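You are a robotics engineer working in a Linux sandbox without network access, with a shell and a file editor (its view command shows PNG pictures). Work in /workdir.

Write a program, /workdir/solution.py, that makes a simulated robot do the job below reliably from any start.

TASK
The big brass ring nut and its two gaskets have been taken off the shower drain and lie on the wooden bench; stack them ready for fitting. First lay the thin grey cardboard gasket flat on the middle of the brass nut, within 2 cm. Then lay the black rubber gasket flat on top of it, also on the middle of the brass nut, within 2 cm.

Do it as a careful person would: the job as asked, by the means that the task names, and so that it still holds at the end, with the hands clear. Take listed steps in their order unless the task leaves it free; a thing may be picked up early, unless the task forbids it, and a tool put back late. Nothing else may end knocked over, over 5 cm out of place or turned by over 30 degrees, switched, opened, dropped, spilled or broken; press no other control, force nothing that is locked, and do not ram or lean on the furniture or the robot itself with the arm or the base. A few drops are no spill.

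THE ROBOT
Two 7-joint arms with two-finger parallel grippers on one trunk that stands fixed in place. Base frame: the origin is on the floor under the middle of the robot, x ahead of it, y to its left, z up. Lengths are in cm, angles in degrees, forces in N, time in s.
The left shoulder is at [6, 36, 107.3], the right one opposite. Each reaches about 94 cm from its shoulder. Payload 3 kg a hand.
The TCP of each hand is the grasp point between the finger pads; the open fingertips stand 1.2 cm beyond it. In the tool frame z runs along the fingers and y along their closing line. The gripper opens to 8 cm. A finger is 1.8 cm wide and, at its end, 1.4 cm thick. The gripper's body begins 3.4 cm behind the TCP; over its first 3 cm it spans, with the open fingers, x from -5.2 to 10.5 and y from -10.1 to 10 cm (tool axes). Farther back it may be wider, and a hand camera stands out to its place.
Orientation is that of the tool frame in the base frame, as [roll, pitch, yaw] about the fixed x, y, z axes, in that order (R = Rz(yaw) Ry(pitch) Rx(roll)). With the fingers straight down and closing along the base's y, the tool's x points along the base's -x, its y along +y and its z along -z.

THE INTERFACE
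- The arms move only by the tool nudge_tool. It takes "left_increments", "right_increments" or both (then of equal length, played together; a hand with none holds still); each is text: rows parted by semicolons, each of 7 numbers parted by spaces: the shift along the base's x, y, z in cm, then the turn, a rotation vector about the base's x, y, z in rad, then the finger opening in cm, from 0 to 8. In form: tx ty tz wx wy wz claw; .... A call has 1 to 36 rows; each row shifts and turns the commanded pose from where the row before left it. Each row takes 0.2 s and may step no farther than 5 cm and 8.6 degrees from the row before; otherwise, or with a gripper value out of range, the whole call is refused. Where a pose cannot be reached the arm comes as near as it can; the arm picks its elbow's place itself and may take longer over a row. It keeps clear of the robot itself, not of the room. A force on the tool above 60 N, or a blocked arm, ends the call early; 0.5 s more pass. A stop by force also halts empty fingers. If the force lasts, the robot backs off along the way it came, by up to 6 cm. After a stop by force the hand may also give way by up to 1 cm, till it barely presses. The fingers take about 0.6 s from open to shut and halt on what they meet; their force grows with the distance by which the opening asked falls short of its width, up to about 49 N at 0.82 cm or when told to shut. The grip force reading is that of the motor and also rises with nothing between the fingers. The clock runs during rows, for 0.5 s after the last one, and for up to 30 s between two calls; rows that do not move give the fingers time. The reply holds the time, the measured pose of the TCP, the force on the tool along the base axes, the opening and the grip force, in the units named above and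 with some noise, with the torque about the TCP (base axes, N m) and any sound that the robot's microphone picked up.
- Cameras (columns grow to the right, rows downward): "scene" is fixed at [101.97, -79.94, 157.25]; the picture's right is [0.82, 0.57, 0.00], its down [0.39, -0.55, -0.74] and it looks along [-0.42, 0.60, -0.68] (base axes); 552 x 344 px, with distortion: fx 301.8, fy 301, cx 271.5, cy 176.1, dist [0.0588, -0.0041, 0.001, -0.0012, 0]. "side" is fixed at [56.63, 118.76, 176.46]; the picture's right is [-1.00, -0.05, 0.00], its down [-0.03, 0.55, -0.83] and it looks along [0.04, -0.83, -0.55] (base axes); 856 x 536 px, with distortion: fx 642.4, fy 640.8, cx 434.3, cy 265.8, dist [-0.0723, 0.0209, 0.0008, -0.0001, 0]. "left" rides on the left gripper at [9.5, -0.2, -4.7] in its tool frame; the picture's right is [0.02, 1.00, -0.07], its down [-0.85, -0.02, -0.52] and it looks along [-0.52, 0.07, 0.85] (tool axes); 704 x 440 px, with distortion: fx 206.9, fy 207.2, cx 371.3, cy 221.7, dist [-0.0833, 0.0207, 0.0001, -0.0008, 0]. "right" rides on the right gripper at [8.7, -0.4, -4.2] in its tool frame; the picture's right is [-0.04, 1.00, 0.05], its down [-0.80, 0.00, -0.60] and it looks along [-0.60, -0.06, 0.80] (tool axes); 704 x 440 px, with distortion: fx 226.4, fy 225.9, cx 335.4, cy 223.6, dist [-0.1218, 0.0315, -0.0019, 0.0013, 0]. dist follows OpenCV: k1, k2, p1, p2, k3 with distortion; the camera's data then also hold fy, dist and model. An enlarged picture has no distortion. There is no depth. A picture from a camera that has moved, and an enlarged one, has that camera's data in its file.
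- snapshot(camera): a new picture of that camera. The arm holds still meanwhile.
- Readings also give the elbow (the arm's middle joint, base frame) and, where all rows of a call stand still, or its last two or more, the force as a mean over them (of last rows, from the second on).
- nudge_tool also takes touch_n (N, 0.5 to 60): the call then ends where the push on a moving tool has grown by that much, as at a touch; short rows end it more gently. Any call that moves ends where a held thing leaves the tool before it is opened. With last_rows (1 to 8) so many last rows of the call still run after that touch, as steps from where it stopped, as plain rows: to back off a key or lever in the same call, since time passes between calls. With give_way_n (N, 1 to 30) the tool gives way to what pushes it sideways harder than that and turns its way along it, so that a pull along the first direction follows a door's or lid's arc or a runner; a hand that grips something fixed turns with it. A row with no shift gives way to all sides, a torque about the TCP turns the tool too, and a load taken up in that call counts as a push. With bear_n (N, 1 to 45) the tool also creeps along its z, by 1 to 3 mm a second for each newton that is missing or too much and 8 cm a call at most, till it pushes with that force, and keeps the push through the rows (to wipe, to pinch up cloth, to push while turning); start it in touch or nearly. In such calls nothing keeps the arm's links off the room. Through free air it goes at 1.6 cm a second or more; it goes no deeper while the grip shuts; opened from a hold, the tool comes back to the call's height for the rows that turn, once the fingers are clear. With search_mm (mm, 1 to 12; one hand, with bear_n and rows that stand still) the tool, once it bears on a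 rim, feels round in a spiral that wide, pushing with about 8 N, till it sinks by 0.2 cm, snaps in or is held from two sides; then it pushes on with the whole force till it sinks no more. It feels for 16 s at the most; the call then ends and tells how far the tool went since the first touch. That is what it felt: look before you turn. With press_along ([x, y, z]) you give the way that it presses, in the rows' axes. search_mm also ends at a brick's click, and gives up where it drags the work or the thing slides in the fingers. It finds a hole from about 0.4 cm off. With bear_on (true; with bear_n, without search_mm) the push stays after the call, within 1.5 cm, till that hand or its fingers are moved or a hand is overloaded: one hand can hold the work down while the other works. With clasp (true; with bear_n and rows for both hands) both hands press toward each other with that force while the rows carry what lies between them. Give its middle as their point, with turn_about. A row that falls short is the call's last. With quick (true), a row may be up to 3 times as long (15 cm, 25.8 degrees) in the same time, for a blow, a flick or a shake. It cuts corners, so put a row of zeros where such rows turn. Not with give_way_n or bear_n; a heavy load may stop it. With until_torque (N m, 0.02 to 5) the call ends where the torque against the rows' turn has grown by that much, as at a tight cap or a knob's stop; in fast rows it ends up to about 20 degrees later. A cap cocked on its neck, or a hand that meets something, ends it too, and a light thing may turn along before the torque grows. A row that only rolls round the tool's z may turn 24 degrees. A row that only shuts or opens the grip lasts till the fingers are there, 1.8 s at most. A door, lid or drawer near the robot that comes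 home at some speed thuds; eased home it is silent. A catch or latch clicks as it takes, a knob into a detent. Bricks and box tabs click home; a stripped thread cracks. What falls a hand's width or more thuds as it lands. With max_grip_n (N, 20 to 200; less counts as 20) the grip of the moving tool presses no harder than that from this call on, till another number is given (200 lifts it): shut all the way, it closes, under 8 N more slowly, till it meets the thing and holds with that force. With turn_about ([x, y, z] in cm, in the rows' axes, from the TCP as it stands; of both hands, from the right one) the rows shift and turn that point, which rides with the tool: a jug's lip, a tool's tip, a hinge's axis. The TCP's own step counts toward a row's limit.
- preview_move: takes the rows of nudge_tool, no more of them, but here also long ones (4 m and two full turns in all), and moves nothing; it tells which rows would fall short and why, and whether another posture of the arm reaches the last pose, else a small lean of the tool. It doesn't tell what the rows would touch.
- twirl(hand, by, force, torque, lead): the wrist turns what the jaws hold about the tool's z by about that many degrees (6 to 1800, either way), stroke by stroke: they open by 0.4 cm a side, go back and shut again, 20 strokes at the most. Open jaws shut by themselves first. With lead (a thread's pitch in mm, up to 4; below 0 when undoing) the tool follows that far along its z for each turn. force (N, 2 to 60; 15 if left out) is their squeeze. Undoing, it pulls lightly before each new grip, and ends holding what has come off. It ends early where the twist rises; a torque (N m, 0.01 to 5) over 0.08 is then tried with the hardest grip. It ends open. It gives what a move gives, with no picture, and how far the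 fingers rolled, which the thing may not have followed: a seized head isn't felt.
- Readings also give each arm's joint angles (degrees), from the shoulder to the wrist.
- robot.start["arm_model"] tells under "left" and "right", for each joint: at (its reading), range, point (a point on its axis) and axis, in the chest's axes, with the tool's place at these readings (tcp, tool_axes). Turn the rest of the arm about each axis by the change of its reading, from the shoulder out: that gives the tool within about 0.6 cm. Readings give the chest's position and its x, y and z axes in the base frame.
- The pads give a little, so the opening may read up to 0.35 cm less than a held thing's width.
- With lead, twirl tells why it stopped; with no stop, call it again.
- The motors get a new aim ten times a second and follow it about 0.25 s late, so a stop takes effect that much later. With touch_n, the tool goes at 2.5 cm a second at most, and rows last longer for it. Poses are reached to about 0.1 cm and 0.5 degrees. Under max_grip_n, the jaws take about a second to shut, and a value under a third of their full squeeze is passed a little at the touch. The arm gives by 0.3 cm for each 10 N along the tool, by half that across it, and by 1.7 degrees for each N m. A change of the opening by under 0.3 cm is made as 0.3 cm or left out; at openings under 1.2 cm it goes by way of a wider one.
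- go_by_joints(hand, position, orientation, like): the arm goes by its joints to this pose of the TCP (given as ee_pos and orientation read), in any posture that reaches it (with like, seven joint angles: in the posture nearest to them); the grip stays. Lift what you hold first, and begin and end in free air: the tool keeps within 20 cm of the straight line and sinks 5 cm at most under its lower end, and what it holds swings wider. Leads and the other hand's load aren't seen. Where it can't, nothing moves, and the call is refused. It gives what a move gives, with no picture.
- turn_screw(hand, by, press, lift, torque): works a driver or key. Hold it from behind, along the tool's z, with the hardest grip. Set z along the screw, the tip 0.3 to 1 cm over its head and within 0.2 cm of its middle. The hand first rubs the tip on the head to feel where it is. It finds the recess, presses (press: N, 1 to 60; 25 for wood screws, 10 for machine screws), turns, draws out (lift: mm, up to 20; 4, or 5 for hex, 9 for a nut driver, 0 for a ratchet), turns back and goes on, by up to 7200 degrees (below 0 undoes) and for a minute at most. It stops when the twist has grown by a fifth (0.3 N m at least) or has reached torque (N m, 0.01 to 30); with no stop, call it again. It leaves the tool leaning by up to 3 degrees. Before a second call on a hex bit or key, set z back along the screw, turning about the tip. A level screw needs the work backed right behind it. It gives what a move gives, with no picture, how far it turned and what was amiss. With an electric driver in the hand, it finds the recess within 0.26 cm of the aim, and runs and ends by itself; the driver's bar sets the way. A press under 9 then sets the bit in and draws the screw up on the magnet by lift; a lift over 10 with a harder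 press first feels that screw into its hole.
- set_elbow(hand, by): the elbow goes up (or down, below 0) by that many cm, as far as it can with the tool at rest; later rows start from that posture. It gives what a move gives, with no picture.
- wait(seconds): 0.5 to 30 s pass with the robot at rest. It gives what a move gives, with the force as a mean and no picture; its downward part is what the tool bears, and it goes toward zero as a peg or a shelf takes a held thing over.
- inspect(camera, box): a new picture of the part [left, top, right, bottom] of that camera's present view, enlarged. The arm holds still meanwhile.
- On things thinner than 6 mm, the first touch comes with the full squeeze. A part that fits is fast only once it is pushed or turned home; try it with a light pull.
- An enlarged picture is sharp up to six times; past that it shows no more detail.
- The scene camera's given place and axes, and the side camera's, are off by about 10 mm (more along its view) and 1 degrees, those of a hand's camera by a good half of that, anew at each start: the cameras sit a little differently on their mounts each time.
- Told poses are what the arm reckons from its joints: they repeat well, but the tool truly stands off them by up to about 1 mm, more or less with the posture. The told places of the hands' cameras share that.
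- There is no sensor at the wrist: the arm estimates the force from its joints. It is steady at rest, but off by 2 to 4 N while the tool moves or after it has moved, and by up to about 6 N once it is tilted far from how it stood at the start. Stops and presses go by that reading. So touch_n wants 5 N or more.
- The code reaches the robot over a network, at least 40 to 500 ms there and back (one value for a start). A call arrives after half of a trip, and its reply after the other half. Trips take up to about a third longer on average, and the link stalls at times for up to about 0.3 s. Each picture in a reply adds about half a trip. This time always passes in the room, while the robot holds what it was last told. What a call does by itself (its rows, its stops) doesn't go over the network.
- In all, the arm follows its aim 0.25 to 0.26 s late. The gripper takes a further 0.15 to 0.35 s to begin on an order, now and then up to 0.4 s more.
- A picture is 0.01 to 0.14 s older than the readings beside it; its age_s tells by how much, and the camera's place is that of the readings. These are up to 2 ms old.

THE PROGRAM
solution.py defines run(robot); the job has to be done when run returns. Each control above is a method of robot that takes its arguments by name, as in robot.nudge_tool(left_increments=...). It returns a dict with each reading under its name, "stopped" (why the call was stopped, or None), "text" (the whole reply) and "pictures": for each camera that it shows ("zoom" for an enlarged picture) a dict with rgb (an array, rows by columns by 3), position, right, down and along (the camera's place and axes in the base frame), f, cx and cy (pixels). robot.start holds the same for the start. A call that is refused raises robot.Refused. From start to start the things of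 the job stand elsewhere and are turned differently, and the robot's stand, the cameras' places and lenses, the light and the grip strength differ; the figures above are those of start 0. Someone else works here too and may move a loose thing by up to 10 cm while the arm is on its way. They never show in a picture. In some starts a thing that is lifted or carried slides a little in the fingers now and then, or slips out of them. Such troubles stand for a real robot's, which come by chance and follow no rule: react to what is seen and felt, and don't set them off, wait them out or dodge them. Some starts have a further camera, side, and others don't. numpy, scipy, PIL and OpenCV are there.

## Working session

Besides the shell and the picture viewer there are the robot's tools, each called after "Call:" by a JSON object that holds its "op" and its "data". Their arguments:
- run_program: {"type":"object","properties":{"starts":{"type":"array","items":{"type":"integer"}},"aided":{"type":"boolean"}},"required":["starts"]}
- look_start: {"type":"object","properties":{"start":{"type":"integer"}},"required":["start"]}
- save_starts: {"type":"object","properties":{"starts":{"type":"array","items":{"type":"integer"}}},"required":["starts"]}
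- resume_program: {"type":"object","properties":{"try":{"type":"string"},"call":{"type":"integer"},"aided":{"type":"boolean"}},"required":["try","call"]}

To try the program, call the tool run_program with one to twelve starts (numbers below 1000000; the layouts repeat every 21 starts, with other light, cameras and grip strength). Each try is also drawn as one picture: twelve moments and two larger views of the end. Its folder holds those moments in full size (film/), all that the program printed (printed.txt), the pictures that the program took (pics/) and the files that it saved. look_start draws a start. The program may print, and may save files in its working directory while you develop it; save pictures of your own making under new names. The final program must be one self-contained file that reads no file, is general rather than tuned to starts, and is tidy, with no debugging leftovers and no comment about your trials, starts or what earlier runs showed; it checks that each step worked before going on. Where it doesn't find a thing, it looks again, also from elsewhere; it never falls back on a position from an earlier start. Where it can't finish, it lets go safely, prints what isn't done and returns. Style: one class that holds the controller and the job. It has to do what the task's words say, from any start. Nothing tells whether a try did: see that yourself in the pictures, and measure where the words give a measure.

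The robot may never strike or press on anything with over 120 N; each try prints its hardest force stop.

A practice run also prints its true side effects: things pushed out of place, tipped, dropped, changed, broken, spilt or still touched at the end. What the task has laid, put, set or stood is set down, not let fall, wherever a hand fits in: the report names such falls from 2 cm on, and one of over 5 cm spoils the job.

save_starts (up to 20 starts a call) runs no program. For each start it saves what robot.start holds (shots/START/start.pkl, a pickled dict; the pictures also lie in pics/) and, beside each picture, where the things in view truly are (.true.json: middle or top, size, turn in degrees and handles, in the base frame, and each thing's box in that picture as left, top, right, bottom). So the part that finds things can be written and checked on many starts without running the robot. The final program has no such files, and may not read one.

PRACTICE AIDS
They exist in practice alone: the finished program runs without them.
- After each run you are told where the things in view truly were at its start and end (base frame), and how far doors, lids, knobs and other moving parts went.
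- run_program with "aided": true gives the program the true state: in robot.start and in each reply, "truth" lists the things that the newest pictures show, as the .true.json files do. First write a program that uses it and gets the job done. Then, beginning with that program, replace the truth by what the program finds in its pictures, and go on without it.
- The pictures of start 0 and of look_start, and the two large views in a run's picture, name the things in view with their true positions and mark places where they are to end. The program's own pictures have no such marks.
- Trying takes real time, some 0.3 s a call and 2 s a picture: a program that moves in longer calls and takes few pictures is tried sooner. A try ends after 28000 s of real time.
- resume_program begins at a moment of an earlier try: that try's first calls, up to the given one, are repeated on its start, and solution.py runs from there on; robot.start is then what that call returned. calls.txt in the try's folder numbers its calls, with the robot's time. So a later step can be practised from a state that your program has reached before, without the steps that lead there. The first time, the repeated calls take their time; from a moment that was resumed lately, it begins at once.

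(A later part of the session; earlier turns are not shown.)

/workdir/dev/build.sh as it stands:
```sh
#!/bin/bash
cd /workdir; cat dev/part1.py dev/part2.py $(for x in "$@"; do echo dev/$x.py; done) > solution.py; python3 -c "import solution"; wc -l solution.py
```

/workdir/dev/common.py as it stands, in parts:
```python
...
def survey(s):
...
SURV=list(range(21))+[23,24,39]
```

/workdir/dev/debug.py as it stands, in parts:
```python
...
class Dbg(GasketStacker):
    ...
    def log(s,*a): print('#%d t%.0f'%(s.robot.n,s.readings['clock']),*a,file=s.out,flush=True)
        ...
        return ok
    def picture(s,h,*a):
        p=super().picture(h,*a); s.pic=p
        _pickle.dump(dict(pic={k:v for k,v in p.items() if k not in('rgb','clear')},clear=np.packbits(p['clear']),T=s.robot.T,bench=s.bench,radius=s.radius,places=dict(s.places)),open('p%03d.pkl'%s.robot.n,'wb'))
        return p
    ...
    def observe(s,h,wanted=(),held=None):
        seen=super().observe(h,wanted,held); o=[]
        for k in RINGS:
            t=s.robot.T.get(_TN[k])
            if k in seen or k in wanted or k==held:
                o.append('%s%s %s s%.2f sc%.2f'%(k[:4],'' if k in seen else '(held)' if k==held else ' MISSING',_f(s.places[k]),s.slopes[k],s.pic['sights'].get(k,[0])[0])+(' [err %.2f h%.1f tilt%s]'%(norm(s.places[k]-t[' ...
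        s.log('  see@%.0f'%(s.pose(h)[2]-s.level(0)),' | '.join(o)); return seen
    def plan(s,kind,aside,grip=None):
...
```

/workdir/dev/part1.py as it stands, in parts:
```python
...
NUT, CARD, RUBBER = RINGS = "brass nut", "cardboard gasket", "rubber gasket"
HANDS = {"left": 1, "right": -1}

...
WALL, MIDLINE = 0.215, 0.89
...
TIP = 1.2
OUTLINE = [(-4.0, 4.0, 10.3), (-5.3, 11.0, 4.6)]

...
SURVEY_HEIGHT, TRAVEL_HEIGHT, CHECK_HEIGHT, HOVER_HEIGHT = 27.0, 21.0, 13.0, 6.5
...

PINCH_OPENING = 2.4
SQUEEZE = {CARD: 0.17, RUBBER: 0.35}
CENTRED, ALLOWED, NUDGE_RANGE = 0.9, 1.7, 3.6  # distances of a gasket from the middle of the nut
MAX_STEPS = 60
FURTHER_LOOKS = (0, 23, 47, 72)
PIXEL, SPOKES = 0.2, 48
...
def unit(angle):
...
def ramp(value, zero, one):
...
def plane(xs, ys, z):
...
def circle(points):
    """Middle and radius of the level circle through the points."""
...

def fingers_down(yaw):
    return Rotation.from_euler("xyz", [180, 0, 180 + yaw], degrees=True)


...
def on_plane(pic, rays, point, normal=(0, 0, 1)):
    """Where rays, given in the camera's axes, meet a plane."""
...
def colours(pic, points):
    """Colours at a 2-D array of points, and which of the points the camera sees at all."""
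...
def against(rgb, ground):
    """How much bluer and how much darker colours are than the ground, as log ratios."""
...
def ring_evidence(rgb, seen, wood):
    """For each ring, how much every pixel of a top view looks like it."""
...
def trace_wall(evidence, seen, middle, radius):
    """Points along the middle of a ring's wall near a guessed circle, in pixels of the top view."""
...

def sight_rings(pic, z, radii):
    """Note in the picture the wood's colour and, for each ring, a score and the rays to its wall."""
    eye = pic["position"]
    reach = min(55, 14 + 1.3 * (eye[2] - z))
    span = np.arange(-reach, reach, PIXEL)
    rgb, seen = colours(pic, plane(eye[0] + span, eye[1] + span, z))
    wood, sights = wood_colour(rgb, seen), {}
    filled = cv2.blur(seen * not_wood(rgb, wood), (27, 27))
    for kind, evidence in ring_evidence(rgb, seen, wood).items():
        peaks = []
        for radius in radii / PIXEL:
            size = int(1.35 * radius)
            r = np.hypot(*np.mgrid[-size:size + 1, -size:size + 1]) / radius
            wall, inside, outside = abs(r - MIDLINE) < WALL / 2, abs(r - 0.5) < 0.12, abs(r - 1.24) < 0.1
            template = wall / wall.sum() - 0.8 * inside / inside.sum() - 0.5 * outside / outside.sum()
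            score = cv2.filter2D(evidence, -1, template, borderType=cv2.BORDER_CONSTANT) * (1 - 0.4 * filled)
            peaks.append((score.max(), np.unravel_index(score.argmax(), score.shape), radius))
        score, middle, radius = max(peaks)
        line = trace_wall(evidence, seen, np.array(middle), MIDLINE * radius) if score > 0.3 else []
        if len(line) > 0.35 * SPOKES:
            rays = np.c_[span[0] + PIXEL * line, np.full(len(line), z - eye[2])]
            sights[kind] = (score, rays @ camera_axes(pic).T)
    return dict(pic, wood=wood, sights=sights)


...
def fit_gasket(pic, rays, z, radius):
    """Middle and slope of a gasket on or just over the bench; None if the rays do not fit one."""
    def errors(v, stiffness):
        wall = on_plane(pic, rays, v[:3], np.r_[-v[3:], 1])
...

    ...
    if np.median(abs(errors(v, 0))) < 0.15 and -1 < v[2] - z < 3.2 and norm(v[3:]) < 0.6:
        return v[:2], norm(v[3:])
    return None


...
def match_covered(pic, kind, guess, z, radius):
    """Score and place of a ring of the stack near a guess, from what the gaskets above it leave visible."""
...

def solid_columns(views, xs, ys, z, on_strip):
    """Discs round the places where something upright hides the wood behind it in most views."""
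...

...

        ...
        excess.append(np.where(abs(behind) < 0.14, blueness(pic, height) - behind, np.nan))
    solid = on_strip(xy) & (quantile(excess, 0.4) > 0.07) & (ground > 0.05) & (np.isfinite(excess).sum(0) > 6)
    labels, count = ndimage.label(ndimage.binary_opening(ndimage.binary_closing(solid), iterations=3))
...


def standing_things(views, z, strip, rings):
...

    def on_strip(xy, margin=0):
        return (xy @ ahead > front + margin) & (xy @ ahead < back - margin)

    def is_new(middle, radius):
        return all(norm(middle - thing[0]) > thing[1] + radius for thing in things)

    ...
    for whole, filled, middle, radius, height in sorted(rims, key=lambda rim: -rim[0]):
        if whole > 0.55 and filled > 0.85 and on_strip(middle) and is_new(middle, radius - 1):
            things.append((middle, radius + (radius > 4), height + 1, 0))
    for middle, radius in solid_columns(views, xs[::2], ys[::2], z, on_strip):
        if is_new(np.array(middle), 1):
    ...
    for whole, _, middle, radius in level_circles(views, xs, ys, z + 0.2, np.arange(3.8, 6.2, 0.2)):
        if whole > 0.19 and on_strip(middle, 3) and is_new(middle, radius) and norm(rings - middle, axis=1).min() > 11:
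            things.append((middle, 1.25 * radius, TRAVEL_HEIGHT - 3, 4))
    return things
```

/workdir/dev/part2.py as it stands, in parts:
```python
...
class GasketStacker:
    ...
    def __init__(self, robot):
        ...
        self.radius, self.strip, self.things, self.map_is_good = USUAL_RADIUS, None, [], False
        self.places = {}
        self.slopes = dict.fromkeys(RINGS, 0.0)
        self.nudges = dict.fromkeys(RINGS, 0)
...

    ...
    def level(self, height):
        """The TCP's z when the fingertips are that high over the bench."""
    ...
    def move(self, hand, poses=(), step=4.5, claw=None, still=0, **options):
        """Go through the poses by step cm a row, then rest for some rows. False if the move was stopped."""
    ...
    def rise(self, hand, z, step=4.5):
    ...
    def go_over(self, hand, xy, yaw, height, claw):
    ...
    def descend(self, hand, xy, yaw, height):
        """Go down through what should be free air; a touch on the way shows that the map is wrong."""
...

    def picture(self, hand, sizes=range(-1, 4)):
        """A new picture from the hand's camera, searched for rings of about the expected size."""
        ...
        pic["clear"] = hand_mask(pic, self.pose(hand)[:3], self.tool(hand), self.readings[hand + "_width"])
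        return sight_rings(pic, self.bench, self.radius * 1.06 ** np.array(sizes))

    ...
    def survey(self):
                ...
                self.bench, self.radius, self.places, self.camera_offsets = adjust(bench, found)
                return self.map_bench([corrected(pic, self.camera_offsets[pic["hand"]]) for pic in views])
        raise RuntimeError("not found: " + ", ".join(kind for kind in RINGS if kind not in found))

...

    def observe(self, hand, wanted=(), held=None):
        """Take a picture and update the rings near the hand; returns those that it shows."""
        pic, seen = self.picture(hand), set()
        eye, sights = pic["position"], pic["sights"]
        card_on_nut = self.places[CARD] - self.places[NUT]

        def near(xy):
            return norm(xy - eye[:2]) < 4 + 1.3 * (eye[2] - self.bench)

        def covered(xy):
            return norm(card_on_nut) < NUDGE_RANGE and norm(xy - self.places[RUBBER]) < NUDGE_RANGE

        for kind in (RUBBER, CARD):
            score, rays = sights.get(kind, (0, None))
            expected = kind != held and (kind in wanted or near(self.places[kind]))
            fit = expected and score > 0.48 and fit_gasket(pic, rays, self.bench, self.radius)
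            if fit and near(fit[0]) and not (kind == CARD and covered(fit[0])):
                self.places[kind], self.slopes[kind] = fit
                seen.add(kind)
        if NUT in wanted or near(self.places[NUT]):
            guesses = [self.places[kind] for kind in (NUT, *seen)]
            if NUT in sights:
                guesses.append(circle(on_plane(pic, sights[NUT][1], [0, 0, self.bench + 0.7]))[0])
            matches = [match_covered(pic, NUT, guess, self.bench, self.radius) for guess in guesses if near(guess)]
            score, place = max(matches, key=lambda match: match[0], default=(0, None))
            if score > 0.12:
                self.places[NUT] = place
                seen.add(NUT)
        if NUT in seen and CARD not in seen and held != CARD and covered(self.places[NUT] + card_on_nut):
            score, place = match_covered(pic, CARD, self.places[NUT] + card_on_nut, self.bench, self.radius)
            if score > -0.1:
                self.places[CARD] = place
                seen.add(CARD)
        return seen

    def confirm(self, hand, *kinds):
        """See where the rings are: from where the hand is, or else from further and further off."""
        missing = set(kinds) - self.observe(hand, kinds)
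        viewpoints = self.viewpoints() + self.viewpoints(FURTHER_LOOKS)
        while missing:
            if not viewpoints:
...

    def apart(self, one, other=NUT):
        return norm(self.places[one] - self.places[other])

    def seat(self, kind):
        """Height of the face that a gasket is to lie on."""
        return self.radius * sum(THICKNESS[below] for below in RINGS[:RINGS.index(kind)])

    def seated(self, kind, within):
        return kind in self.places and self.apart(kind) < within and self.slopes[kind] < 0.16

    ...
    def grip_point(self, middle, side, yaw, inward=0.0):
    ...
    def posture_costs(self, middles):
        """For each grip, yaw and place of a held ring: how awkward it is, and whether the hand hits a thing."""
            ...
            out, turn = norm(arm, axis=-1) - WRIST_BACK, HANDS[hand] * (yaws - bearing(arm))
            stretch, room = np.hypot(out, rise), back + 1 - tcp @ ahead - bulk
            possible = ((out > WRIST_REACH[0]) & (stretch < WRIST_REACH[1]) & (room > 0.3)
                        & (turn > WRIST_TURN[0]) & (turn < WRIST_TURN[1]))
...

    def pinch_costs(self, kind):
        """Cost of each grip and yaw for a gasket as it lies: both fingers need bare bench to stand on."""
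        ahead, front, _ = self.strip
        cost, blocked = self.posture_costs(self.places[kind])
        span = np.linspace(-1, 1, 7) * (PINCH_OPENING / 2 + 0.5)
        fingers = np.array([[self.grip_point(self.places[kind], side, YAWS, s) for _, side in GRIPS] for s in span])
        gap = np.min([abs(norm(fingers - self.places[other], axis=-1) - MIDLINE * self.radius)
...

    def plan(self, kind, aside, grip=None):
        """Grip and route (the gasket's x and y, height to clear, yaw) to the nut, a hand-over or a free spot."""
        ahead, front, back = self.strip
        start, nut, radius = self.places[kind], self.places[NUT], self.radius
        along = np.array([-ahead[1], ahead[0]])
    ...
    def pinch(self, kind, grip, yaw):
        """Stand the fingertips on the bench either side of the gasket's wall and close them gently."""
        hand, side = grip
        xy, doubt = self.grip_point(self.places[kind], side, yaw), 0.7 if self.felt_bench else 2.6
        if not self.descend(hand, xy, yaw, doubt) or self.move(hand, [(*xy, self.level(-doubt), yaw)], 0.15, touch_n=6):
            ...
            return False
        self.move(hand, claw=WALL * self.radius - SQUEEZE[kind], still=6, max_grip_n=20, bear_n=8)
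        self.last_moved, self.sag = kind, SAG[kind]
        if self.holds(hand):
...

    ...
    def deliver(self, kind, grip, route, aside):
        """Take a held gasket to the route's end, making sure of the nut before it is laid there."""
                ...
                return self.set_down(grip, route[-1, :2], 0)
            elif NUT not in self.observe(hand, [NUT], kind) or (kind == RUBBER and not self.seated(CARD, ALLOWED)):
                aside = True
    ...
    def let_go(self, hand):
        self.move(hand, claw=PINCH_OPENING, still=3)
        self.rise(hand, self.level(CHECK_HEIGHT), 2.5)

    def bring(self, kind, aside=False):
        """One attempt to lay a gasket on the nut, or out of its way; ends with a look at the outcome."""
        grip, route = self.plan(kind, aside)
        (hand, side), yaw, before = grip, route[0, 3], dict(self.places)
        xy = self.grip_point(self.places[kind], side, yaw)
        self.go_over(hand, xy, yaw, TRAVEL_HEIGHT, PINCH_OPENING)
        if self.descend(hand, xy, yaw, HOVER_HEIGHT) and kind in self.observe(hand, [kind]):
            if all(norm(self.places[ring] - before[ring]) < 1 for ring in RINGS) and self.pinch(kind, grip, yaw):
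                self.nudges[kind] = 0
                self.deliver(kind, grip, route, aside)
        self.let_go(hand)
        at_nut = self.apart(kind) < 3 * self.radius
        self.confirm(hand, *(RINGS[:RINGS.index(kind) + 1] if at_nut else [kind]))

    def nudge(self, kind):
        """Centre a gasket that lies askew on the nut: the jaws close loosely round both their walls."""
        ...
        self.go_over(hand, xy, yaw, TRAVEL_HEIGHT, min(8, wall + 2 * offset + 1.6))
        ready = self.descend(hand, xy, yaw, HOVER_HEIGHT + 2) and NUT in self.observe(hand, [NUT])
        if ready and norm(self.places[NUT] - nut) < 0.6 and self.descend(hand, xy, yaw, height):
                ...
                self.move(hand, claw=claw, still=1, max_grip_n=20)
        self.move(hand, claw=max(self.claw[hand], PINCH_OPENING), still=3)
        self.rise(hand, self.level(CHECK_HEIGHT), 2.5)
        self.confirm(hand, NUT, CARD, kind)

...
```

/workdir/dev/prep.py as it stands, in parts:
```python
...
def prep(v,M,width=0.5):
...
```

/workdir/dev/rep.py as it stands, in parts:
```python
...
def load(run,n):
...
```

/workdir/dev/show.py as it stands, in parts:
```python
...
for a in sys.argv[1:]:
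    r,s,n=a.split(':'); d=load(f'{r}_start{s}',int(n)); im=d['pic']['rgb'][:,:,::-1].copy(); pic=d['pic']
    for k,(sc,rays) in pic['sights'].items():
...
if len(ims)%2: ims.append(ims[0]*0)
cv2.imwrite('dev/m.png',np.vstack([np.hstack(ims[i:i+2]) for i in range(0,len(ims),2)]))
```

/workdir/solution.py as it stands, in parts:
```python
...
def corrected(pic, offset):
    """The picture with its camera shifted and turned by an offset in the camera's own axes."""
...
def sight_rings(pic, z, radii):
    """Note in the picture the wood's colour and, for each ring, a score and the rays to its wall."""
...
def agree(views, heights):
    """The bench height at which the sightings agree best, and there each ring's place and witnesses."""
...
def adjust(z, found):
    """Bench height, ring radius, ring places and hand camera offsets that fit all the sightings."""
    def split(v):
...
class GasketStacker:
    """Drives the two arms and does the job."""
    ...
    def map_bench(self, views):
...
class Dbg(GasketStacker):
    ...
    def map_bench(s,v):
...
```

Call:
{"op": "run_program", "data": {"starts": [12,19,17,109,7], "aided": true}}

```text
start 12: the program ran to its end; ended at 169 s after 82 calls; force stops 0; side effects: none; picture: runs/017_start12/film.png
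truly, at the start (base frame, cm): cardboard gasket middle [67.7, 42.7, 75.7], turned -73.0 degrees; brass lock nut middle [67.2, 23.3, 76.3], turned -22.0 degrees; flat rubber gasket middle [68.9, 4.7, 75.8], turned 79.0 degrees; short pvc pipe middle [62.4, 60.3, 80.5], turned -135.0 degrees
truly, at the end (base frame, cm): cardboard gasket middle [67.7, 42.7, 75.7], turned -73.0 degrees; brass lock nut middle [67.2, 23.3, 76.3], turned -22.0 degrees; flat rubber gasket middle [68.9, 4.7, 75.8], turned 79.0 degrees; steel drain strainer middle [106.0, 2.6, 86.8], turned -139.0 degrees; short pvc pipe middle [62.4, 60.3, 80.5], turned -135.0 degrees
left [-8.4 -0.3  4.4] R 5.18 -2:6.6(+5.7) 57:10.6(-0.3) 42:9.2(-0.7) 27:7.3(-1.0) 12:6.8(+0.6) -2:6.6(+1.1) -17:6.8(-0.1) -32:8.4(-0.5) -47:9.8(-0.5) -62:11.0(-0.0) -77:11.4(+0.5) -92:11.4(+0.9) -107:11.3(+0.3) -122:10.6(-0.2) -152:11.6(-0.3) -182:12.3(+1.1)

start 19: the program ran to its end; ended at 181 s after 83 calls; force stops 0; side effects: none; picture: runs/017_start19/film.png
truly, at the start (base frame, cm): cardboard gasket middle [69.8, 59.5, 82.6], turned -11.0 degrees; brass lock nut middle [69.0, 8.6, 83.2], turned -113.0 degrees; flat rubber gasket middle [75.9, -9.3, 82.7], turned -160.0 degrees
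truly, at the end (base frame, cm): cardboard gasket middle [69.8, 59.5, 82.6], turned -11.0 degrees; brass lock nut middle [69.0, 8.6, 83.2], turned -113.0 degrees; flat rubber gasket middle [75.9, -9.3, 82.7], turned -160.0 degrees; ribbed rubber pipe seal middle [116.5, 2.3, 95.3], turned -109.0 degrees; brass shower drain middle [117.2, 2.6, 96.3], turned -109.0 degrees; inner caulking nut middle [117.5, 2.8, 96.8], turned -109.0 degrees; flat steel drain key middle [118.3, 2.8, 97.2], turned -106.0 degrees; steel drain strainer middle [118.7, 3.4, 98.5], turned -109.0 degrees
left [-8.9  0.   4.5] R 5.70 0:free8.2(+7.3) 60:10.4(-0.5) 45:9.3(-0.8) 30:free7.8(-0.8) 15:free7.9(+1.3) 0:free7.7(+2.4) -15:free7.8(+1.3) -30:6.5(-2.1) -45:9.6(-0.5) -60:10.7(-0.2) -75:11.2(+0.2) -90:11.2(+0.9) -105:11.3(+0.3) -120:10.8(-0.2) -150:11.0(-0.9) -180:11.7(+0.7)

start 17: the program ran to its end; ended at 153 s after 82 calls; force stops 0; side effects: none; picture: runs/017_start17/film.png
truly, at the start (base frame, cm): cardboard gasket middle [52.9, 46.1, 80.9], turned -70.0 degrees; brass lock nut middle [59.9, 15.5, 81.5], turned -131.0 degrees; flat rubber gasket middle [70.1, -0.2, 81.0], turned -54.0 degrees
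truly, at the end (base frame, cm): cardboard gasket middle [52.9, 46.1, 80.9], turned -70.0 degrees; brass lock nut middle [59.9, 15.5, 81.5], turned -131.0 degrees; flat rubber gasket middle [70.1, -0.2, 81.0], turned -54.0 degrees; steel drain strainer middle [108.2, 12.9, 96.0], turned -131.0 degrees; flat steel drain key middle [108.2, 12.3, 94.5], turned -131.0 degrees; inner caulking nut middle [108.3, 11.9, 94.1], turned -131.0 degrees; brass shower drain middle [108.3, 11.6, 93.5], turned -131.0 degrees
left [-8.9 -0.4  4.8] R 5.61 -5:6.8(+5.9) 54:10.4(-0.4) 39:8.9(-0.7) 24:7.0(-0.9) 9:6.8(+0.8) -5:6.8(+1.1) -20:7.1(-0.2) -35:8.7(-0.5) -50:10.3(-0.2) -65:11.2(+0.2) -80:11.5(+0.7) -95:11.5(+0.9) -110:11.4(+0.4) -125:10.5(-0.2) -155:11.8(-0.1) -185:12.5(+1.1)

start 109: the program ran to its end; ended at 185 s after 83 calls; force stops 0; side effects: none; picture: runs/017_start109/film.png
truly, at the start (base frame, cm): cardboard gasket middle [37.0, 29.9, 84.9], turned -73.0 degrees; brass lock nut middle [38.2, 4.2, 85.5], turned 5.0 degrees; flat rubber gasket middle [60.2, -28.5, 85.0], turned 1.0 degrees; long pvc pipe middle [55.8, 20.3, 92.9], turned 23.0 degrees; lid middle [47.1, 55.7, 96.2], turned -30.0 degrees; washing soda tub middle [47.1, 55.7, 90.6], turned -30.0 degrees; measuring jug middle [52.3, -56.8, 93.0], turned 165.0 degrees; steel drain strainer middle [88.6, 13.2, 97.2], turned -124.0 degrees; brass shower drain middle [88.6, 13.2, 94.4], turned -124.0 degrees
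truly, at the end (base frame, cm): cardboard gasket middle [37.0, 29.9, 84.9], turned -73.0 degrees; brass lock nut middle [38.2, 4.2, 85.5], turned 5.0 degrees; flat rubber gasket middle [60.2, -28.5, 85.0], turned 1.0 degrees; lid middle [47.1, 55.7, 96.2], turned -30.0 degrees; washing soda tub middle [47.1, 55.7, 90.6], turned -30.0 degrees; measuring jug middle [52.3, -56.8, 93.0], turned 165.0 degrees; long pvc pipe middle [55.8, 20.3, 92.9], turned 23.0 degrees; flat screwdriver middle [74.1, 68.7, 86.4], turned -10.0 degrees
right [-9.3  0.4  4.6] R 5.76 -3:6.5(+5.6) -63:10.6(-0.4) -48:9.6(-0.8) -33:7.9(-1.1) -18:6.6(-0.4) -3:6.5(+1.0) 11:6.7(+0.6) 26:7.6(-0.6) 41:9.2(-0.6) 56:10.4(-0.4) 71:11.1(+0.1) 86:11.1(+0.5) 101:11.3(+0.4) 116:10.9(-0.1) 146:10.7(-1.0) 176:11.6(+0.4)

start 7: the program ran to its end; ended at 166 s after 83 calls; force stops 0; side effects: none; picture: runs/017_start7/film.png
truly, at the start (base frame, cm): cardboard gasket middle [79.3, 5.6, 75.6], turned -18.0 degrees; brass lock nut middle [74.7, -21.2, 76.1], turned -147.0 degrees; flat rubber gasket middle [77.0, -34.6, 75.7], turned 80.0 degrees
truly, at the end (base frame, cm): cardboard gasket middle [79.3, 5.6, 75.6], turned -18.0 degrees; brass lock nut middle [74.7, -21.2, 76.1], turned -147.0 degrees; flat rubber gasket middle [77.0, -34.6, 75.7], turned 80.0 degrees; brass shower drain middle [110.8, -11.0, 87.1], turned -126.0 degrees; steel drain strainer middle [111.8, -10.4, 89.3], turned -126.0 degrees
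right [-8.7  0.4  4.4] R 5.12 6:6.2(+5.3) -53:9.7(-0.9) -38:8.4(-1.2) -23:6.4(-1.4) -8:6.3(+0.3) 6:6.3(+0.5) 21:6.8(-0.7) 36:8.3(-1.1) 51:9.7(-0.8) 66:10.7(-0.3) 81:11.0(+0.2) 96:11.0(+0.3) 111:10.8(-0.3) 126:10.0(-0.7) 156:11.3(-0.6) 186:11.8(+0.4)
```

```bash
cd /workdir; cat > /tmp/e.py <<'E'
import sys,time,pickle,glob,re; sys.path.insert(0,'dev'); sys.path.insert(0,'.')
from common import survey,SURV
import solution as M; from solution import *; from prep import *
for s in SURV:
    S=survey(s); zt=S['T']['cardboard gasket']['foot_top_z'][0]
    class Rb: start=S['start']
    G=GasketStacker(Rb); V=[sight_rings(prep(v,M),zt,5.35*1.06**np.arange(-2,3)) for v in S['views']]
    G.bench,G.radius,G.places,off=adjust(*agree(V,zt+np.arange(-6,6,.5)))
    G.map_bench([corrected(p,off[p['hand']]) for p in V])
    pickle.dump({k:getattr(G,k) for k in 'bench radius places strip things'.split()},open(f'dev/state{s}.pkl','wb'))
    print(s,'R%.1f'%G.radius,[round(G.strip[2]-p@G.strip[0],1) for p in G.places.values()],[round(p@G.strip[0]-G.strip[1],1) for p in G.places.values()])
E
python3 /tmp/e.py | sed 's/np.float64//g'
```

```text
0 R5.8 [(14.5), (20.9), (18.3)] [(19.0), (12.6), (15.2)]
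1 R5.1 [(10.4), (6.0), (20.4)] [(19.6), (24.0), (9.6)]
2 R5.1 [(10.5), (19.4), (20.1)] [(19.5), (10.6), (9.9)]
3 R5.5 [(8.9), (14.1), (25.0)] [(23.1), (17.9), (7.0)]
4 R5.8 [(26.0), (25.8), (6.2)] [(7.5), (7.7), (27.3)]
5 R5.1 [(7.4), (22.5), (23.6)] [(22.6), (7.5), (6.4)]
6 R5.2 [(14.6), (23.2), (23.5)] [(15.9), (7.3), (7.0)]
7 R5.1 [(12.4), (10.9), (8.6)] [(17.1), (18.6), (20.9)]
8 R5.0 [(20.6), (24.2), (13.7)] [(8.4), (4.8), (15.3)]
9 R5.5 [(23.8), (20.0), (17.9)] [(8.7), (12.5), (14.6)]
10 R5.1 [(13.6), (24.3), (18.3)] [(16.4), (5.7), (11.7)]
11 R5.1 [(20.4), (16.7), (11.4)] [(9.6), (13.3), (18.6)]
12 R5.2 [(15.8), (14.5), (15.0)] [(14.7), (16.0), (15.5)]
13 R5.0 [(20.0), (10.5), (17.4)] [(9.5), (19.0), (12.1)]
14 R5.6 [(21.6), (13.7), (13.1)] [(11.4), (19.3), (19.9)]
15 R5.0 [(21.0), (13.0), (6.1)] [(8.0), (16.0), (22.9)]
16 R5.6 [(24.0), (15.2), (16.7)] [(8.5), (17.3), (15.8)]
17 R5.6 [(23.9), (28.4), (15.2)] [(9.1), (4.6), (17.8)]
18 R5.5 [(7.4), (20.4), (11.7)] [(25.1), (12.1), (20.8)]
19 R5.7 [(24.0), (23.2), (17.1)] [(9.0), (9.8), (15.9)]
20 R5.6 [(8.8), (27.2), (23.3)] [(23.7), (5.3), (9.2)]
23 R5.1 [(10.6), (19.5), (20.1)] [(19.4), (10.5), (9.9)]
24 R5.5 [(8.9), (14.1), (25.0)] [(23.1), (17.9), (7.0)]
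39 R5.5 [(7.0), (19.9), (11.3)] [(25.0), (12.1), (20.7)]
```

```bash
cd /workdir; python3 - <<'E'
import sys; sys.path.insert(0,'dev'); from ed import F
f=F('part1.py')
f.rep("OUTLINE = [(-4.0, 4.0, 10.3), (-5.3, 11.0, 4.6)]","OUTLINE = [(-2.0, 2.0, 10.3), (-3.3, 3.3, 8.0), (-5.4, 11.2, 2.5)]\nOVERHANG = 1.3  # of the shower tray, over the back of the free strip of bench")
f.rep("PINCH_OPENING = 2.4\nSQUEEZE = {CARD: 0.17, RUBBER: 0.35}\n","PINCH_OPENING = 2.4\n")
f.rep("def fingers_down(",'''def on_strip(strip, xy, margin=0.0):
    ahead, front, back = strip
    return (xy @ ahead > front + margin) & (xy @ ahead < back - margin)


def fingers_down(''')
f.rep("def sight_rings(pic, z, radii):","def sight_rings(pic, z, radii, strip=None):")
f.rep('''    rgb, seen = colours(pic, plane(eye[0] + span, eye[1] + span, z))
    wood, sights''','''    ground = plane(eye[0] + span, eye[1] + span, z)
    rgb, seen = colours(pic, ground)
    if strip:
        seen &= on_strip(strip, ground[..., :2], 0.3)
    wood, sights''')
f.rep("def solid_columns(views, xs, ys, z, on_strip):","def solid_columns(views, xs, ys, z, strip):")
f.rep("solid = on_strip(xy)","solid = on_strip(strip, xy)")
f.rep('''    def on_strip(xy, margin=0):
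        return (xy @ ahead > front + margin) & (xy @ ahead < back - margin)

''','')
f.rep("and on_strip(middle) and","and on_strip(strip, middle) and")
f.rep("ys[::2], z, on_strip)","ys[::2], z, strip)")
f.rep('''        if whole > 0.19 and on_strip(middle, 3) and is_new(middle, radius) and norm(rings - middle, axis=1).min() > 11:
''','''        alone = is_new(middle, radius) and norm(rings - middle, axis=1).min() > 11
        if whole > 0.19 and on_strip(strip, middle, 3) and alone:
''')
f=F('part2.py')
f.rep("def picture(self, hand, sizes=range(-1, 4)):","def picture(self, hand, sizes=range(-1, 4), strip=None):")
f.rep("1.06 ** np.array(sizes))","1.06 ** np.array(sizes), strip)")
f.rep("pic, seen = self.picture(hand), set()","pic, seen = self.picture(hand, strip=self.strip), set()")
f.rep("back + 1 - tcp @ ahead - bulk","back - OVERHANG - tcp @ ahead - bulk")
f.rep("& (room > 0.3)","& (room > 0)")
f=F('debug.py')
f.rep('''def picture(s,h,*a):
        p=super().picture(h,*a)''','''def picture(s,h,*a,**k):
        p=super().picture(h,*a,**k)''')
f.rep("places=dict(s.places))","places=dict(s.places),strip=s.strip)")
E
dev/build.sh; cat > dev/vt.py <<'E'
import sys; sys.path.insert(0,'dev'); from rep import *; from solution import *
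def cases(pref):
  for run in sorted(sum([glob.glob(f'runs/{a}*') for a in pref],[])):
    run=run[5:]
    for l in open(f'runs/{run}/log.txt'):
        if ' map ' in l: a,f,b=eval(re.search(r'strip (\[.*?\])',l)[1]); strip=(unit(a),f,b)
        if 'see@' in l:
            n=int(l.split()[0][1:]); d=load(run,n); d.update(strip=strip,id=f'{run[:3]}:{run[9:]}:{n}',at=int(re.search(r'see@(\d+)',l)[1]),held=CARD if 'card(held' in l else RUBBER if 'rubb(held' in l else None); yield d
if __name__=='__main__':
  rows=[]
  for d in cases(sys.argv[1:]):
    pic=sight_rings(d['pic'],d['bench'],d['radius']*1.06**np.arange(-1,4),d['strip']); eye=pic['position']; T=d['T']
    near=lambda xy: norm(xy-eye[:2])<4+1.3*(eye[2]-d['bench'])
    for k in (CARD,RUBBER):
        if k==d['held']: continue
        sc,rays=pic['sights'].get(k,(0,[])); fit=sc and fit_gasket(pic,rays,d['bench'],d['radius']); t=T[k] and np.array(T[k]['centre'][:2])
        cov=k==CARD and T[k] and T[RUBBER] and norm(t-T[RUBBER]['centre'][:2])<3.6
        if cov: continue
        on=bool(T[k] and T[NUT] and norm(t-T[NUT]['centre'][:2])<3)
        if fit and near(fit[0]):
            e=norm(fit[0]-t) if T[k] else 99; rows.append((k==CARD,on,sc,e,fit[1]))
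            if e>0.4 or sc<0.55 or fit[1]>0.1 and T[k]['tilt']<4: print(d['id'],d['at'],k[:4],'on' if on else '','sc%.2f n%d err%.2f sl%.2f'%(sc,len(rays),e,fit[1]),'d%.1f'%(norm(fit[0]-eye[:2])/(eye[2]-d['bench'])))
        elif T[k] and norm(t-eye[:2])<0.9*(eye[2]-d['bench']): print(d['id'],d['at'],k[:4],'NONE %.2f'%sc)
  r=np.array(rows,float)
  for c in (1,0):
    for on in (0,1): q=r[(r[:,0]==c)&(r[:,1]==on)&(r[:,3]<3)]; print(c,on,len(q),np.percentile(q[:,3],[50,90,100]).round(2))
E
python3 dev/vt.py 012 015
```

```text
900 solution.py
012:0:75 7 card  sc0.50 n42 err0.20 sl0.19 d0.9
012:19:42 3 rubb  sc0.39 n19 err0.21 sl0.01 d1.1
012:19:65 13 card  sc0.47 n24 err0.15 sl0.18 d1.2
012:5:47 13 rubb NONE 0.00
012:5:62 13 rubb on sc0.86 n41 err0.51 sl0.06 d0.6
012:8:46 13 rubb  sc0.50 n27 err0.13 sl0.01 d0.6
012:8:58 13 card NONE 0.00
012:8:86 13 rubb on sc0.65 n43 err0.05 sl0.16 d0.5
012:8:89 27 rubb on sc0.53 n30 err0.04 sl0.15 d0.5
015:106:161 13 rubb on sc0.87 n48 err0.49 sl0.08 d0.6
015:107:71 13 rubb  sc0.50 n24 err0.61 sl0.03 d1.0
015:107:84 27 card on sc0.94 n48 err0.41 sl0.02 d0.6
015:107:110 13 card on sc0.64 n44 err0.47 sl0.01 d1.3
015:108:42 3 rubb NONE 0.00
015:108:46 13 rubb NONE 0.00
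015:108:63 13 rubb on sc0.67 n37 err0.70 sl0.20 d0.6
015:108:67 8 rubb on sc0.38 n26 err0.97 sl0.15 d0.7
015:108:74 13 rubb on sc0.50 n38 err0.75 sl0.04 d0.6
015:109:47 13 card on sc0.44 n39 err0.55 sl0.08 d0.6
015:112:77 7 card on sc0.36 n24 err0.05 sl0.01 d1.3
015:114:64 13 rubb on sc0.90 n48 err0.44 sl0.11 d0.5
1 0 40 [0.09 0.15 0.24]
1 1 33 [0.16 0.37 0.55]
0 0 45 [0.11 0.2  0.61]
0 1 20 [0.21 0.7  0.97]
```

```bash
cd /workdir; cat > dev/ev.py <<'E'
import sys; sys.path.insert(0,'dev'); from rep import *; from solution import *
rows=[]
for a in sys.argv[1:]:
    r,s,n=a.split(':'); d=load(f'{r}_start{s}',int(n)); pic=d['pic']; c=d['T'][NUT]['centre'] if d['T'][NUT] else d['places'][NUT]
    span=np.arange(-80,81)*PIXEL; rgb,seen=colours(pic,plane(c[0]+span,c[1]+span,d['bench']+1.5)); E=ring_evidence(rgb,seen,pic['wood']); b,k=against(rgb,pic['wood'])
    g=lambda x:np.repeat(np.uint8(255*np.clip(x,0,1))[...,None],3,2)
    ims=[rgb[...,::-1],np.uint8(255*np.stack([E[k_] for k_ in RINGS],-1)),g(0.5+b/1.2),g(0.25+k/2.5)]
    rows.append(np.vstack([cv2.resize(i[38:-38,38:-38],None,fx=3,fy=3,interpolation=0) for i in ims]))
cv2.imwrite('dev/m.png',np.hstack(rows))
E
python3 dev/ev.py 015:108:63 015:108:74 012:5:62 015:106:161 015:107:71 015:109:47
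```

```text
(no output)
```

View /workdir/dev/m.png

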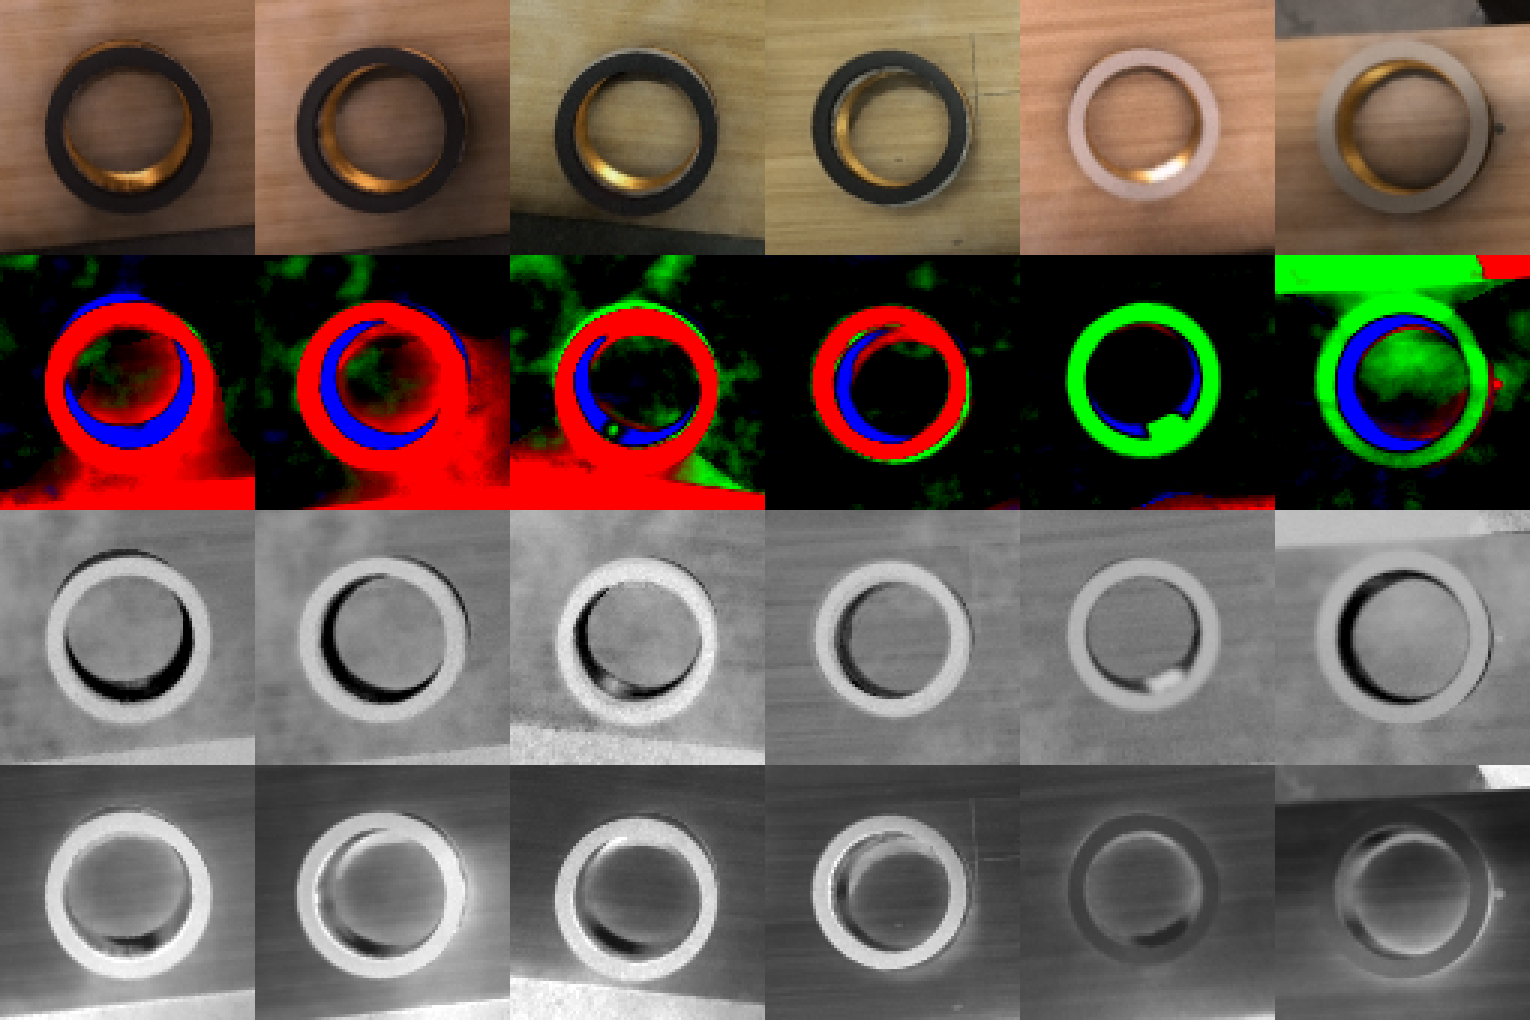

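```bash
cd /workdir; python3 - <<'E'
import sys; sys.path.insert(0,'dev'); from ed import F
f=F('part1.py')
f.rep('''        line = trace_wall(evidence, seen, np.array(middle), MIDLINE * radius) if score > 0.3 else []
''','''        if kind != NUT:  # a gasket's even hue parts it from its shadow
            wall = (middle + MIDLINE * radius * unit(np.arange(0, 360, 5))).T
            hue = np.percentile(ndimage.map_coordinates(blue, wall, order=0), 75)
            evidence = evidence * ramp(blue, hue - 0.2, hue - 0.05)
        line = trace_wall(evidence, seen, np.array(middle), MIDLINE * radius) if score > 0.3 else []
''')
f.rep('''    filled = cv2.blur(''','''    blue = seen * against(cv2.GaussianBlur(rgb, (0, 0), 0.7), wood)[0]
    filled = cv2.blur(''')
E
dev/build.sh; python3 dev/vt.py 012 015
```

```text
905 solution.py
012:0:75 7 card  sc0.50 n42 err0.18 sl0.19 d0.9
012:19:42 3 rubb  sc0.39 n19 err0.27 sl0.01 d1.1
012:19:65 13 card  sc0.47 n24 err0.12 sl0.18 d1.1
012:5:47 13 rubb NONE 0.00
012:8:46 13 rubb  sc0.50 n27 err0.11 sl0.01 d0.6
012:8:58 13 card NONE 0.00
012:8:89 27 rubb on sc0.53 n48 err0.04 sl0.01 d0.5
015:107:71 13 rubb  sc0.50 n24 err0.53 sl0.03 d1.0
015:107:110 13 card on sc0.64 n44 err0.42 sl0.01 d1.3
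015:108:42 3 rubb NONE 0.00
015:108:46 13 rubb NONE 0.00
015:108:67 8 rubb on sc0.38 n42 err0.22 sl0.02 d0.8
015:108:74 13 rubb on sc0.50 n48 err0.21 sl0.03 d0.6
015:109:47 13 card on sc0.44 n42 err0.33 sl0.05 d0.6
015:112:77 7 card on sc0.36 n24 err0.04 sl0.01 d1.3
1 0 40 [0.08 0.15 0.23]
1 1 33 [0.13 0.33 0.42]
0 0 45 [0.11 0.18 0.53]
0 1 20 [0.09 0.2  0.22]
```

```bash
cd /workdir; cat > dev/vn.py <<'E'
import sys; sys.path.insert(0,'dev'); from vt import *
G={}
for d in cases(sys.argv[1:]):
    pic=d['pic']; eye=pic['position']; T=d['T']; z,R=d['bench'],d['radius']; P={k:np.array(t['centre'][:2]) for k,t in T.items() if t}
    near=lambda xy: norm(xy-eye[:2])<4+1.3*(eye[2]-z)
    if NUT in P and near(P[NUT]):
        cov=''.join(k[0] for k in (CARD,RUBBER) if k in P and norm(P[k]-P[NUT])<2.5)+('H' if d['held'] else '')
        sc,p=match_covered(pic,NUT,P[NUT]+[0.3,-0.3],z,R); G.setdefault('nut '+cov+(' far' if d['at']>20 else ''),[]).append((sc,norm(p-P[NUT]),d['id']))
        if cov.startswith('cr'): sc,p=match_covered(pic,CARD,P[NUT],z,R); G.setdefault('card '+cov,[]).append((sc,norm(p-P[CARD]),d['id']))
    for k in (CARD,RUBBER):
        if k in P and near(P[k]) and k!=d['held'] and norm(P[k]-d['places'][NUT])>13:
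            sc,p=match_covered(pic,NUT,P[k],z,R); G.setdefault('FALSE nut under '+k[:4]+(' far' if d['at']>20 else ''),[]).append((sc,norm(p-P[k]),d['id']))
for k,v in sorted(G.items()):
    a=np.array([x[:2] for x in v]); print(k,len(v),'score',np.percentile(a[:,0],[0,10,50,90,100]).round(2),'err',np.percentile(a[:,1],[50,90,100]).round(2),min(v)[2],max(v,key=lambda x:x[1])[2])
E
python3 dev/vn.py 012 015
```

```text
FALSE nut under card 32 score [-0.14 -0.09 -0.04 -0.01 -0.  ] err [0.2  0.39 0.45] 012:0:44 015:107:49
FALSE nut under rubb 36 score [-0.15 -0.06 -0.01  0.    0.  ] err [ 0.28  3.71 10.9 ] 015:111:69 012:19:42
FALSE nut under rubb far 14 score [-0.21 -0.13 -0.06 -0.02 -0.01] err [0.2  0.26 0.4 ] 015:107:78 012:0:89
card cr 20 score [-0.    0.    0.09  0.56  0.6 ] err [0.14 0.32 0.51] 015:108:67 015:108:74
card crH 12 score [0.2  0.24 0.43 0.57 0.6 ] err [0.12 0.22 0.22] 015:116:60 015:112:86
nut  16 score [0.01 0.43 0.67 0.82 0.88] err [0.14 0.14 0.32] 012:8:35 012:8:35
nut  far 1 score [0.36 0.36 0.36 0.36 0.36] err [0.32 0.32 0.32] 012:19:69 012:19:69
nut c 22 score [0.   0.03 0.22 0.35 0.45] err [0.14 0.72 4.93] 012:8:62 012:8:51
nut c far 15 score [-0.03 -0.02  0.04  0.15  0.18] err [0.14 0.32 0.32] 015:107:84 012:19:49
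nut cH 13 score [0.51 0.52 0.57 0.62 0.63] err [0.14 0.14 0.32] 015:116:42 015:114:42
nut cr 18 score [0.12 0.16 0.21 0.41 0.46] err [0.14 0.45 0.51] 012:8:86 012:8:86
nut cr far 2 score [0.   0.01 0.06 0.11 0.12] err [0.36 0.54 0.58] 012:8:89 012:8:102
nut crH 12 score [0.2  0.2  0.26 0.32 0.32] err [0.14 0.32 0.51] 015:109:65 015:116:60
nut rH 1 score [0.68 0.68 0.68 0.68 0.68] err [0.14 0.14 0.14] 012:19:60 012:19:60
```

```bash
cd /workdir; python3 - <<'E'
import sys; sys.path.insert(0,'dev'); from ed import F
f=F('part1.py')
f.rep("        return v[:2], norm(v[3:])","        return v[:2], norm(v[3:]), v[2] - z")
f.rep('"""Middle and slope of a gasket on or just over the bench;','"""Middle, slope and height of a gasket on or just over the bench;')
f=F('part2.py')
old=f.p[f.p.index("    def observe("):f.p.index("    def apart(")]
f.rep(old,'''    def observe(self, hand, wanted=(), held=None):
        """Take a picture and update the rings near the hand. True if none that was wanted is still unseen."""
        pic, seen, raised = self.picture(hand, strip=self.strip), set(), []
        eye, sights = pic["position"], pic["sights"]
        card_on_nut = self.places[CARD] - self.places[NUT]
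        self.unseen.update(wanted)

        def near(xy):
            return norm(xy - eye[:2]) < 4 + 1.3 * (eye[2] - self.bench)

        def covered(xy):
            return norm(card_on_nut) < NUDGE_RANGE and norm(xy - self.places[RUBBER]) < NUDGE_RANGE

        for kind in (RUBBER, CARD):
            expected = kind in sights and kind != held and (kind in self.unseen or near(self.places[kind]))
            fit = expected and fit_gasket(pic, sights[kind][1], self.bench, self.radius)
            if fit and near(fit[0]) and not (kind == CARD and covered(fit[0])):
                place, slope, height = fit
                if sights[kind][0] > 0.52 or (kind in self.unseen and norm(place - self.places[kind]) < 7):
                    self.places[kind], self.slopes[kind] = place, slope
                    seen.add(kind)
                    raised += [place] * bool(height > 0.8)
        if NUT in self.unseen or near(self.places[NUT]):
            guesses = [self.places[kind] for kind in (NUT, *seen)]
            if NUT in sights:
                guesses.append(circle(on_plane(pic, sights[NUT][1], [0, 0, self.bench + 0.7]))[0])
            matches = [match_covered(pic, NUT, guess, self.bench, self.radius) for guess in guesses if near(guess)]
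            score, place = max(matches, key=lambda match: match[0], default=(-1, None))
            if score > 0.12 or (score > -0.1 and any(norm(place - top) < CENTRED for top in raised)):
                self.places[NUT] = place
                seen.add(NUT)
        if NUT in seen and CARD not in seen and held != CARD and covered(self.places[NUT] + card_on_nut):
            score, place = match_covered(pic, CARD, self.places[NUT] + card_on_nut, self.bench, self.radius)
            if score > -0.1:
                self.places[CARD] = place
                seen.add(CARD)
        self.unseen -= seen
        self.seen = seen
        return not self.unseen

    def confirm(self, hand, wanted):
        """See where the rings are: from where the hand is, or else from further and further off."""
        viewpoints = self.viewpoints() + self.viewpoints(FURTHER_LOOKS)
        self.observe(hand, wanted)
        while self.unseen:
            if not viewpoints:
                raise RuntimeError("no longer in sight: " + ", ".join(self.unseen))
            viewpoints.sort(key=lambda view: -abs(view[1][1] - self.places[min(self.unseen)][1]))
            hand, xy, yaw = viewpoints.pop()
            self.go_over(hand, xy, yaw, SURVEY_HEIGHT, 0.5)
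            self.observe(hand)

'''.replace("        self.seen = seen\n",""))
f.rep("        self.places = {}\n","        self.places, self.unseen = {}, set(RINGS)\n")
f.rep('''                return self.map_bench([corr''','''                self.unseen.clear()
                return self.map_bench([corr''')
f.rep("return kind in self.places and self.apart(kind)","return not self.unseen & {NUT, kind} and self.apart(kind)")
f.rep("elif NUT not in self.observe(hand, [NUT], kind) or (kind == RUBBER and not self.seated(CARD, ALLOWED)):","elif not self.observe(hand, BELOW[kind], kind) or (kind == RUBBER and not self.seated(CARD, ALLOWED)):")
f.rep("for below in RINGS[:RINGS.index(kind)])","for below in BELOW[kind])")
old=f.p[f.p.index("    def bring("):f.p.index("    def nudge(")]
f.rep(old,'''    def bring(self, kind, aside=False):
        """One attempt to lay a gasket on the nut, or out of its way; ends with a look at the outcome."""
        grip, route = self.plan(kind, aside)
        (hand, side), yaw, before = grip, route[0, 3], dict(self.places)
        middle, opening = self.pinch_aim(kind)
        xy = self.grip_point(middle, side, yaw)
        self.go_over(hand, xy, yaw, TRAVEL_HEIGHT, opening)
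        if self.descend(hand, xy, yaw, HOVER_HEIGHT) and self.observe(hand, [kind]):
            if all(norm(self.places[ring] - before[ring]) < 1 for ring in RINGS) and self.pinch(kind, grip, yaw):
                self.nudges[kind] = 0
                self.deliver(kind, grip, route, aside)
        self.let_go(hand)
        self.confirm(hand, [kind, *BELOW[kind]] if self.apart(kind) < 3 * self.radius else [kind])

''')
f.rep("and NUT in self.observe(hand, [NUT])","and self.observe(hand, [NUT])")
f.rep('''        self.move(hand, claw=max(self.claw[hand], PINCH_OPENING), still=3)
        self.rise(hand, self.level(CHECK_HEIGHT), 2.5)
        self.confirm(hand, NUT, CARD, kind)''','''        self.let_go(hand)
        self.confirm(hand, RINGS if self.apart(RUBBER) < 3 * self.radius else [NUT, CARD])''')
f.rep("self.move(hand, claw=PINCH_OPENING, still=3)","self.move(hand, claw=max(self.claw[hand], PINCH_OPENING), still=3)")
f.rep('''    def pinch_costs(self, kind):''','''    def pinch_aim(self, kind):
        """Ring middle and opening for a pinch. Close to the tray the jaws stay back and draw the gasket out."""
        ahead, _, back = self.strip
        draw = np.clip(self.places[kind] @ ahead + 7.3 - back, 0, 1.5)
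        return self.places[kind] - draw * ahead, PINCH_OPENING + 2 * draw

    def pinch_costs(self, kind):''')
f.rep('''        cost, blocked = self.posture_costs(self.places[kind])
        span = np.linspace(-1, 1, 7) * (PINCH_OPENING / 2 + 0.5)
        fingers = np.array([[self.grip_point(self.places[kind], side''','''        middle, opening = self.pinch_aim(kind)
        cost, blocked = self.posture_costs(middle)
        span = np.linspace(-1, 1, 7) * (opening / 2 + 0.5)
        fingers = np.array([[self.grip_point(middle, side''')
f.rep("start, nut, radius = self.places[kind],","start, nut, radius = self.pinch_aim(kind)[0],")
f.rep("xy, doubt = self.grip_point(self.places[kind], side, yaw)","xy, doubt = self.grip_point(self.pinch_aim(kind)[0], side, yaw)")
f.rep('''        self.move(hand, claw=WALL * self.radius - SQUEEZE[kind], still=6, max_grip_n=20, bear_n=8)
''','''        for squeeze in (0.17, 0.5):
            self.move(hand, claw=wall - squeeze, still=5, max_grip_n=20, bear_n=8)
            if self.readings[hand + "_grasp_force"] > 7 or self.readings[hand + "_width"] > wall + 0.1:
                break
''')
f.rep('''        hand, side = grip
        xy, doubt''','''        (hand, side), wall = grip, WALL * self.radius
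        xy, doubt''')
f=F('part1.py')
f.rep('''HANDS = {"left"''','''BELOW = {CARD: [NUT], RUBBER: [NUT, CARD]}
HANDS = {"left"''')
f=F('debug.py')
f.rep("seen=super().observe(h,wanted,held); o=[]","old=dict(s.places); ok=super().observe(h,wanted,held); o=[]; seen={k for k in RINGS if s.places[k] is not old[k]}; wanted=s.unseen")
f.rep("' | '.join(o)); return seen","' | '.join(o)); return ok")
E
dev/build.sh debug
```

```text
970 solution.py
```

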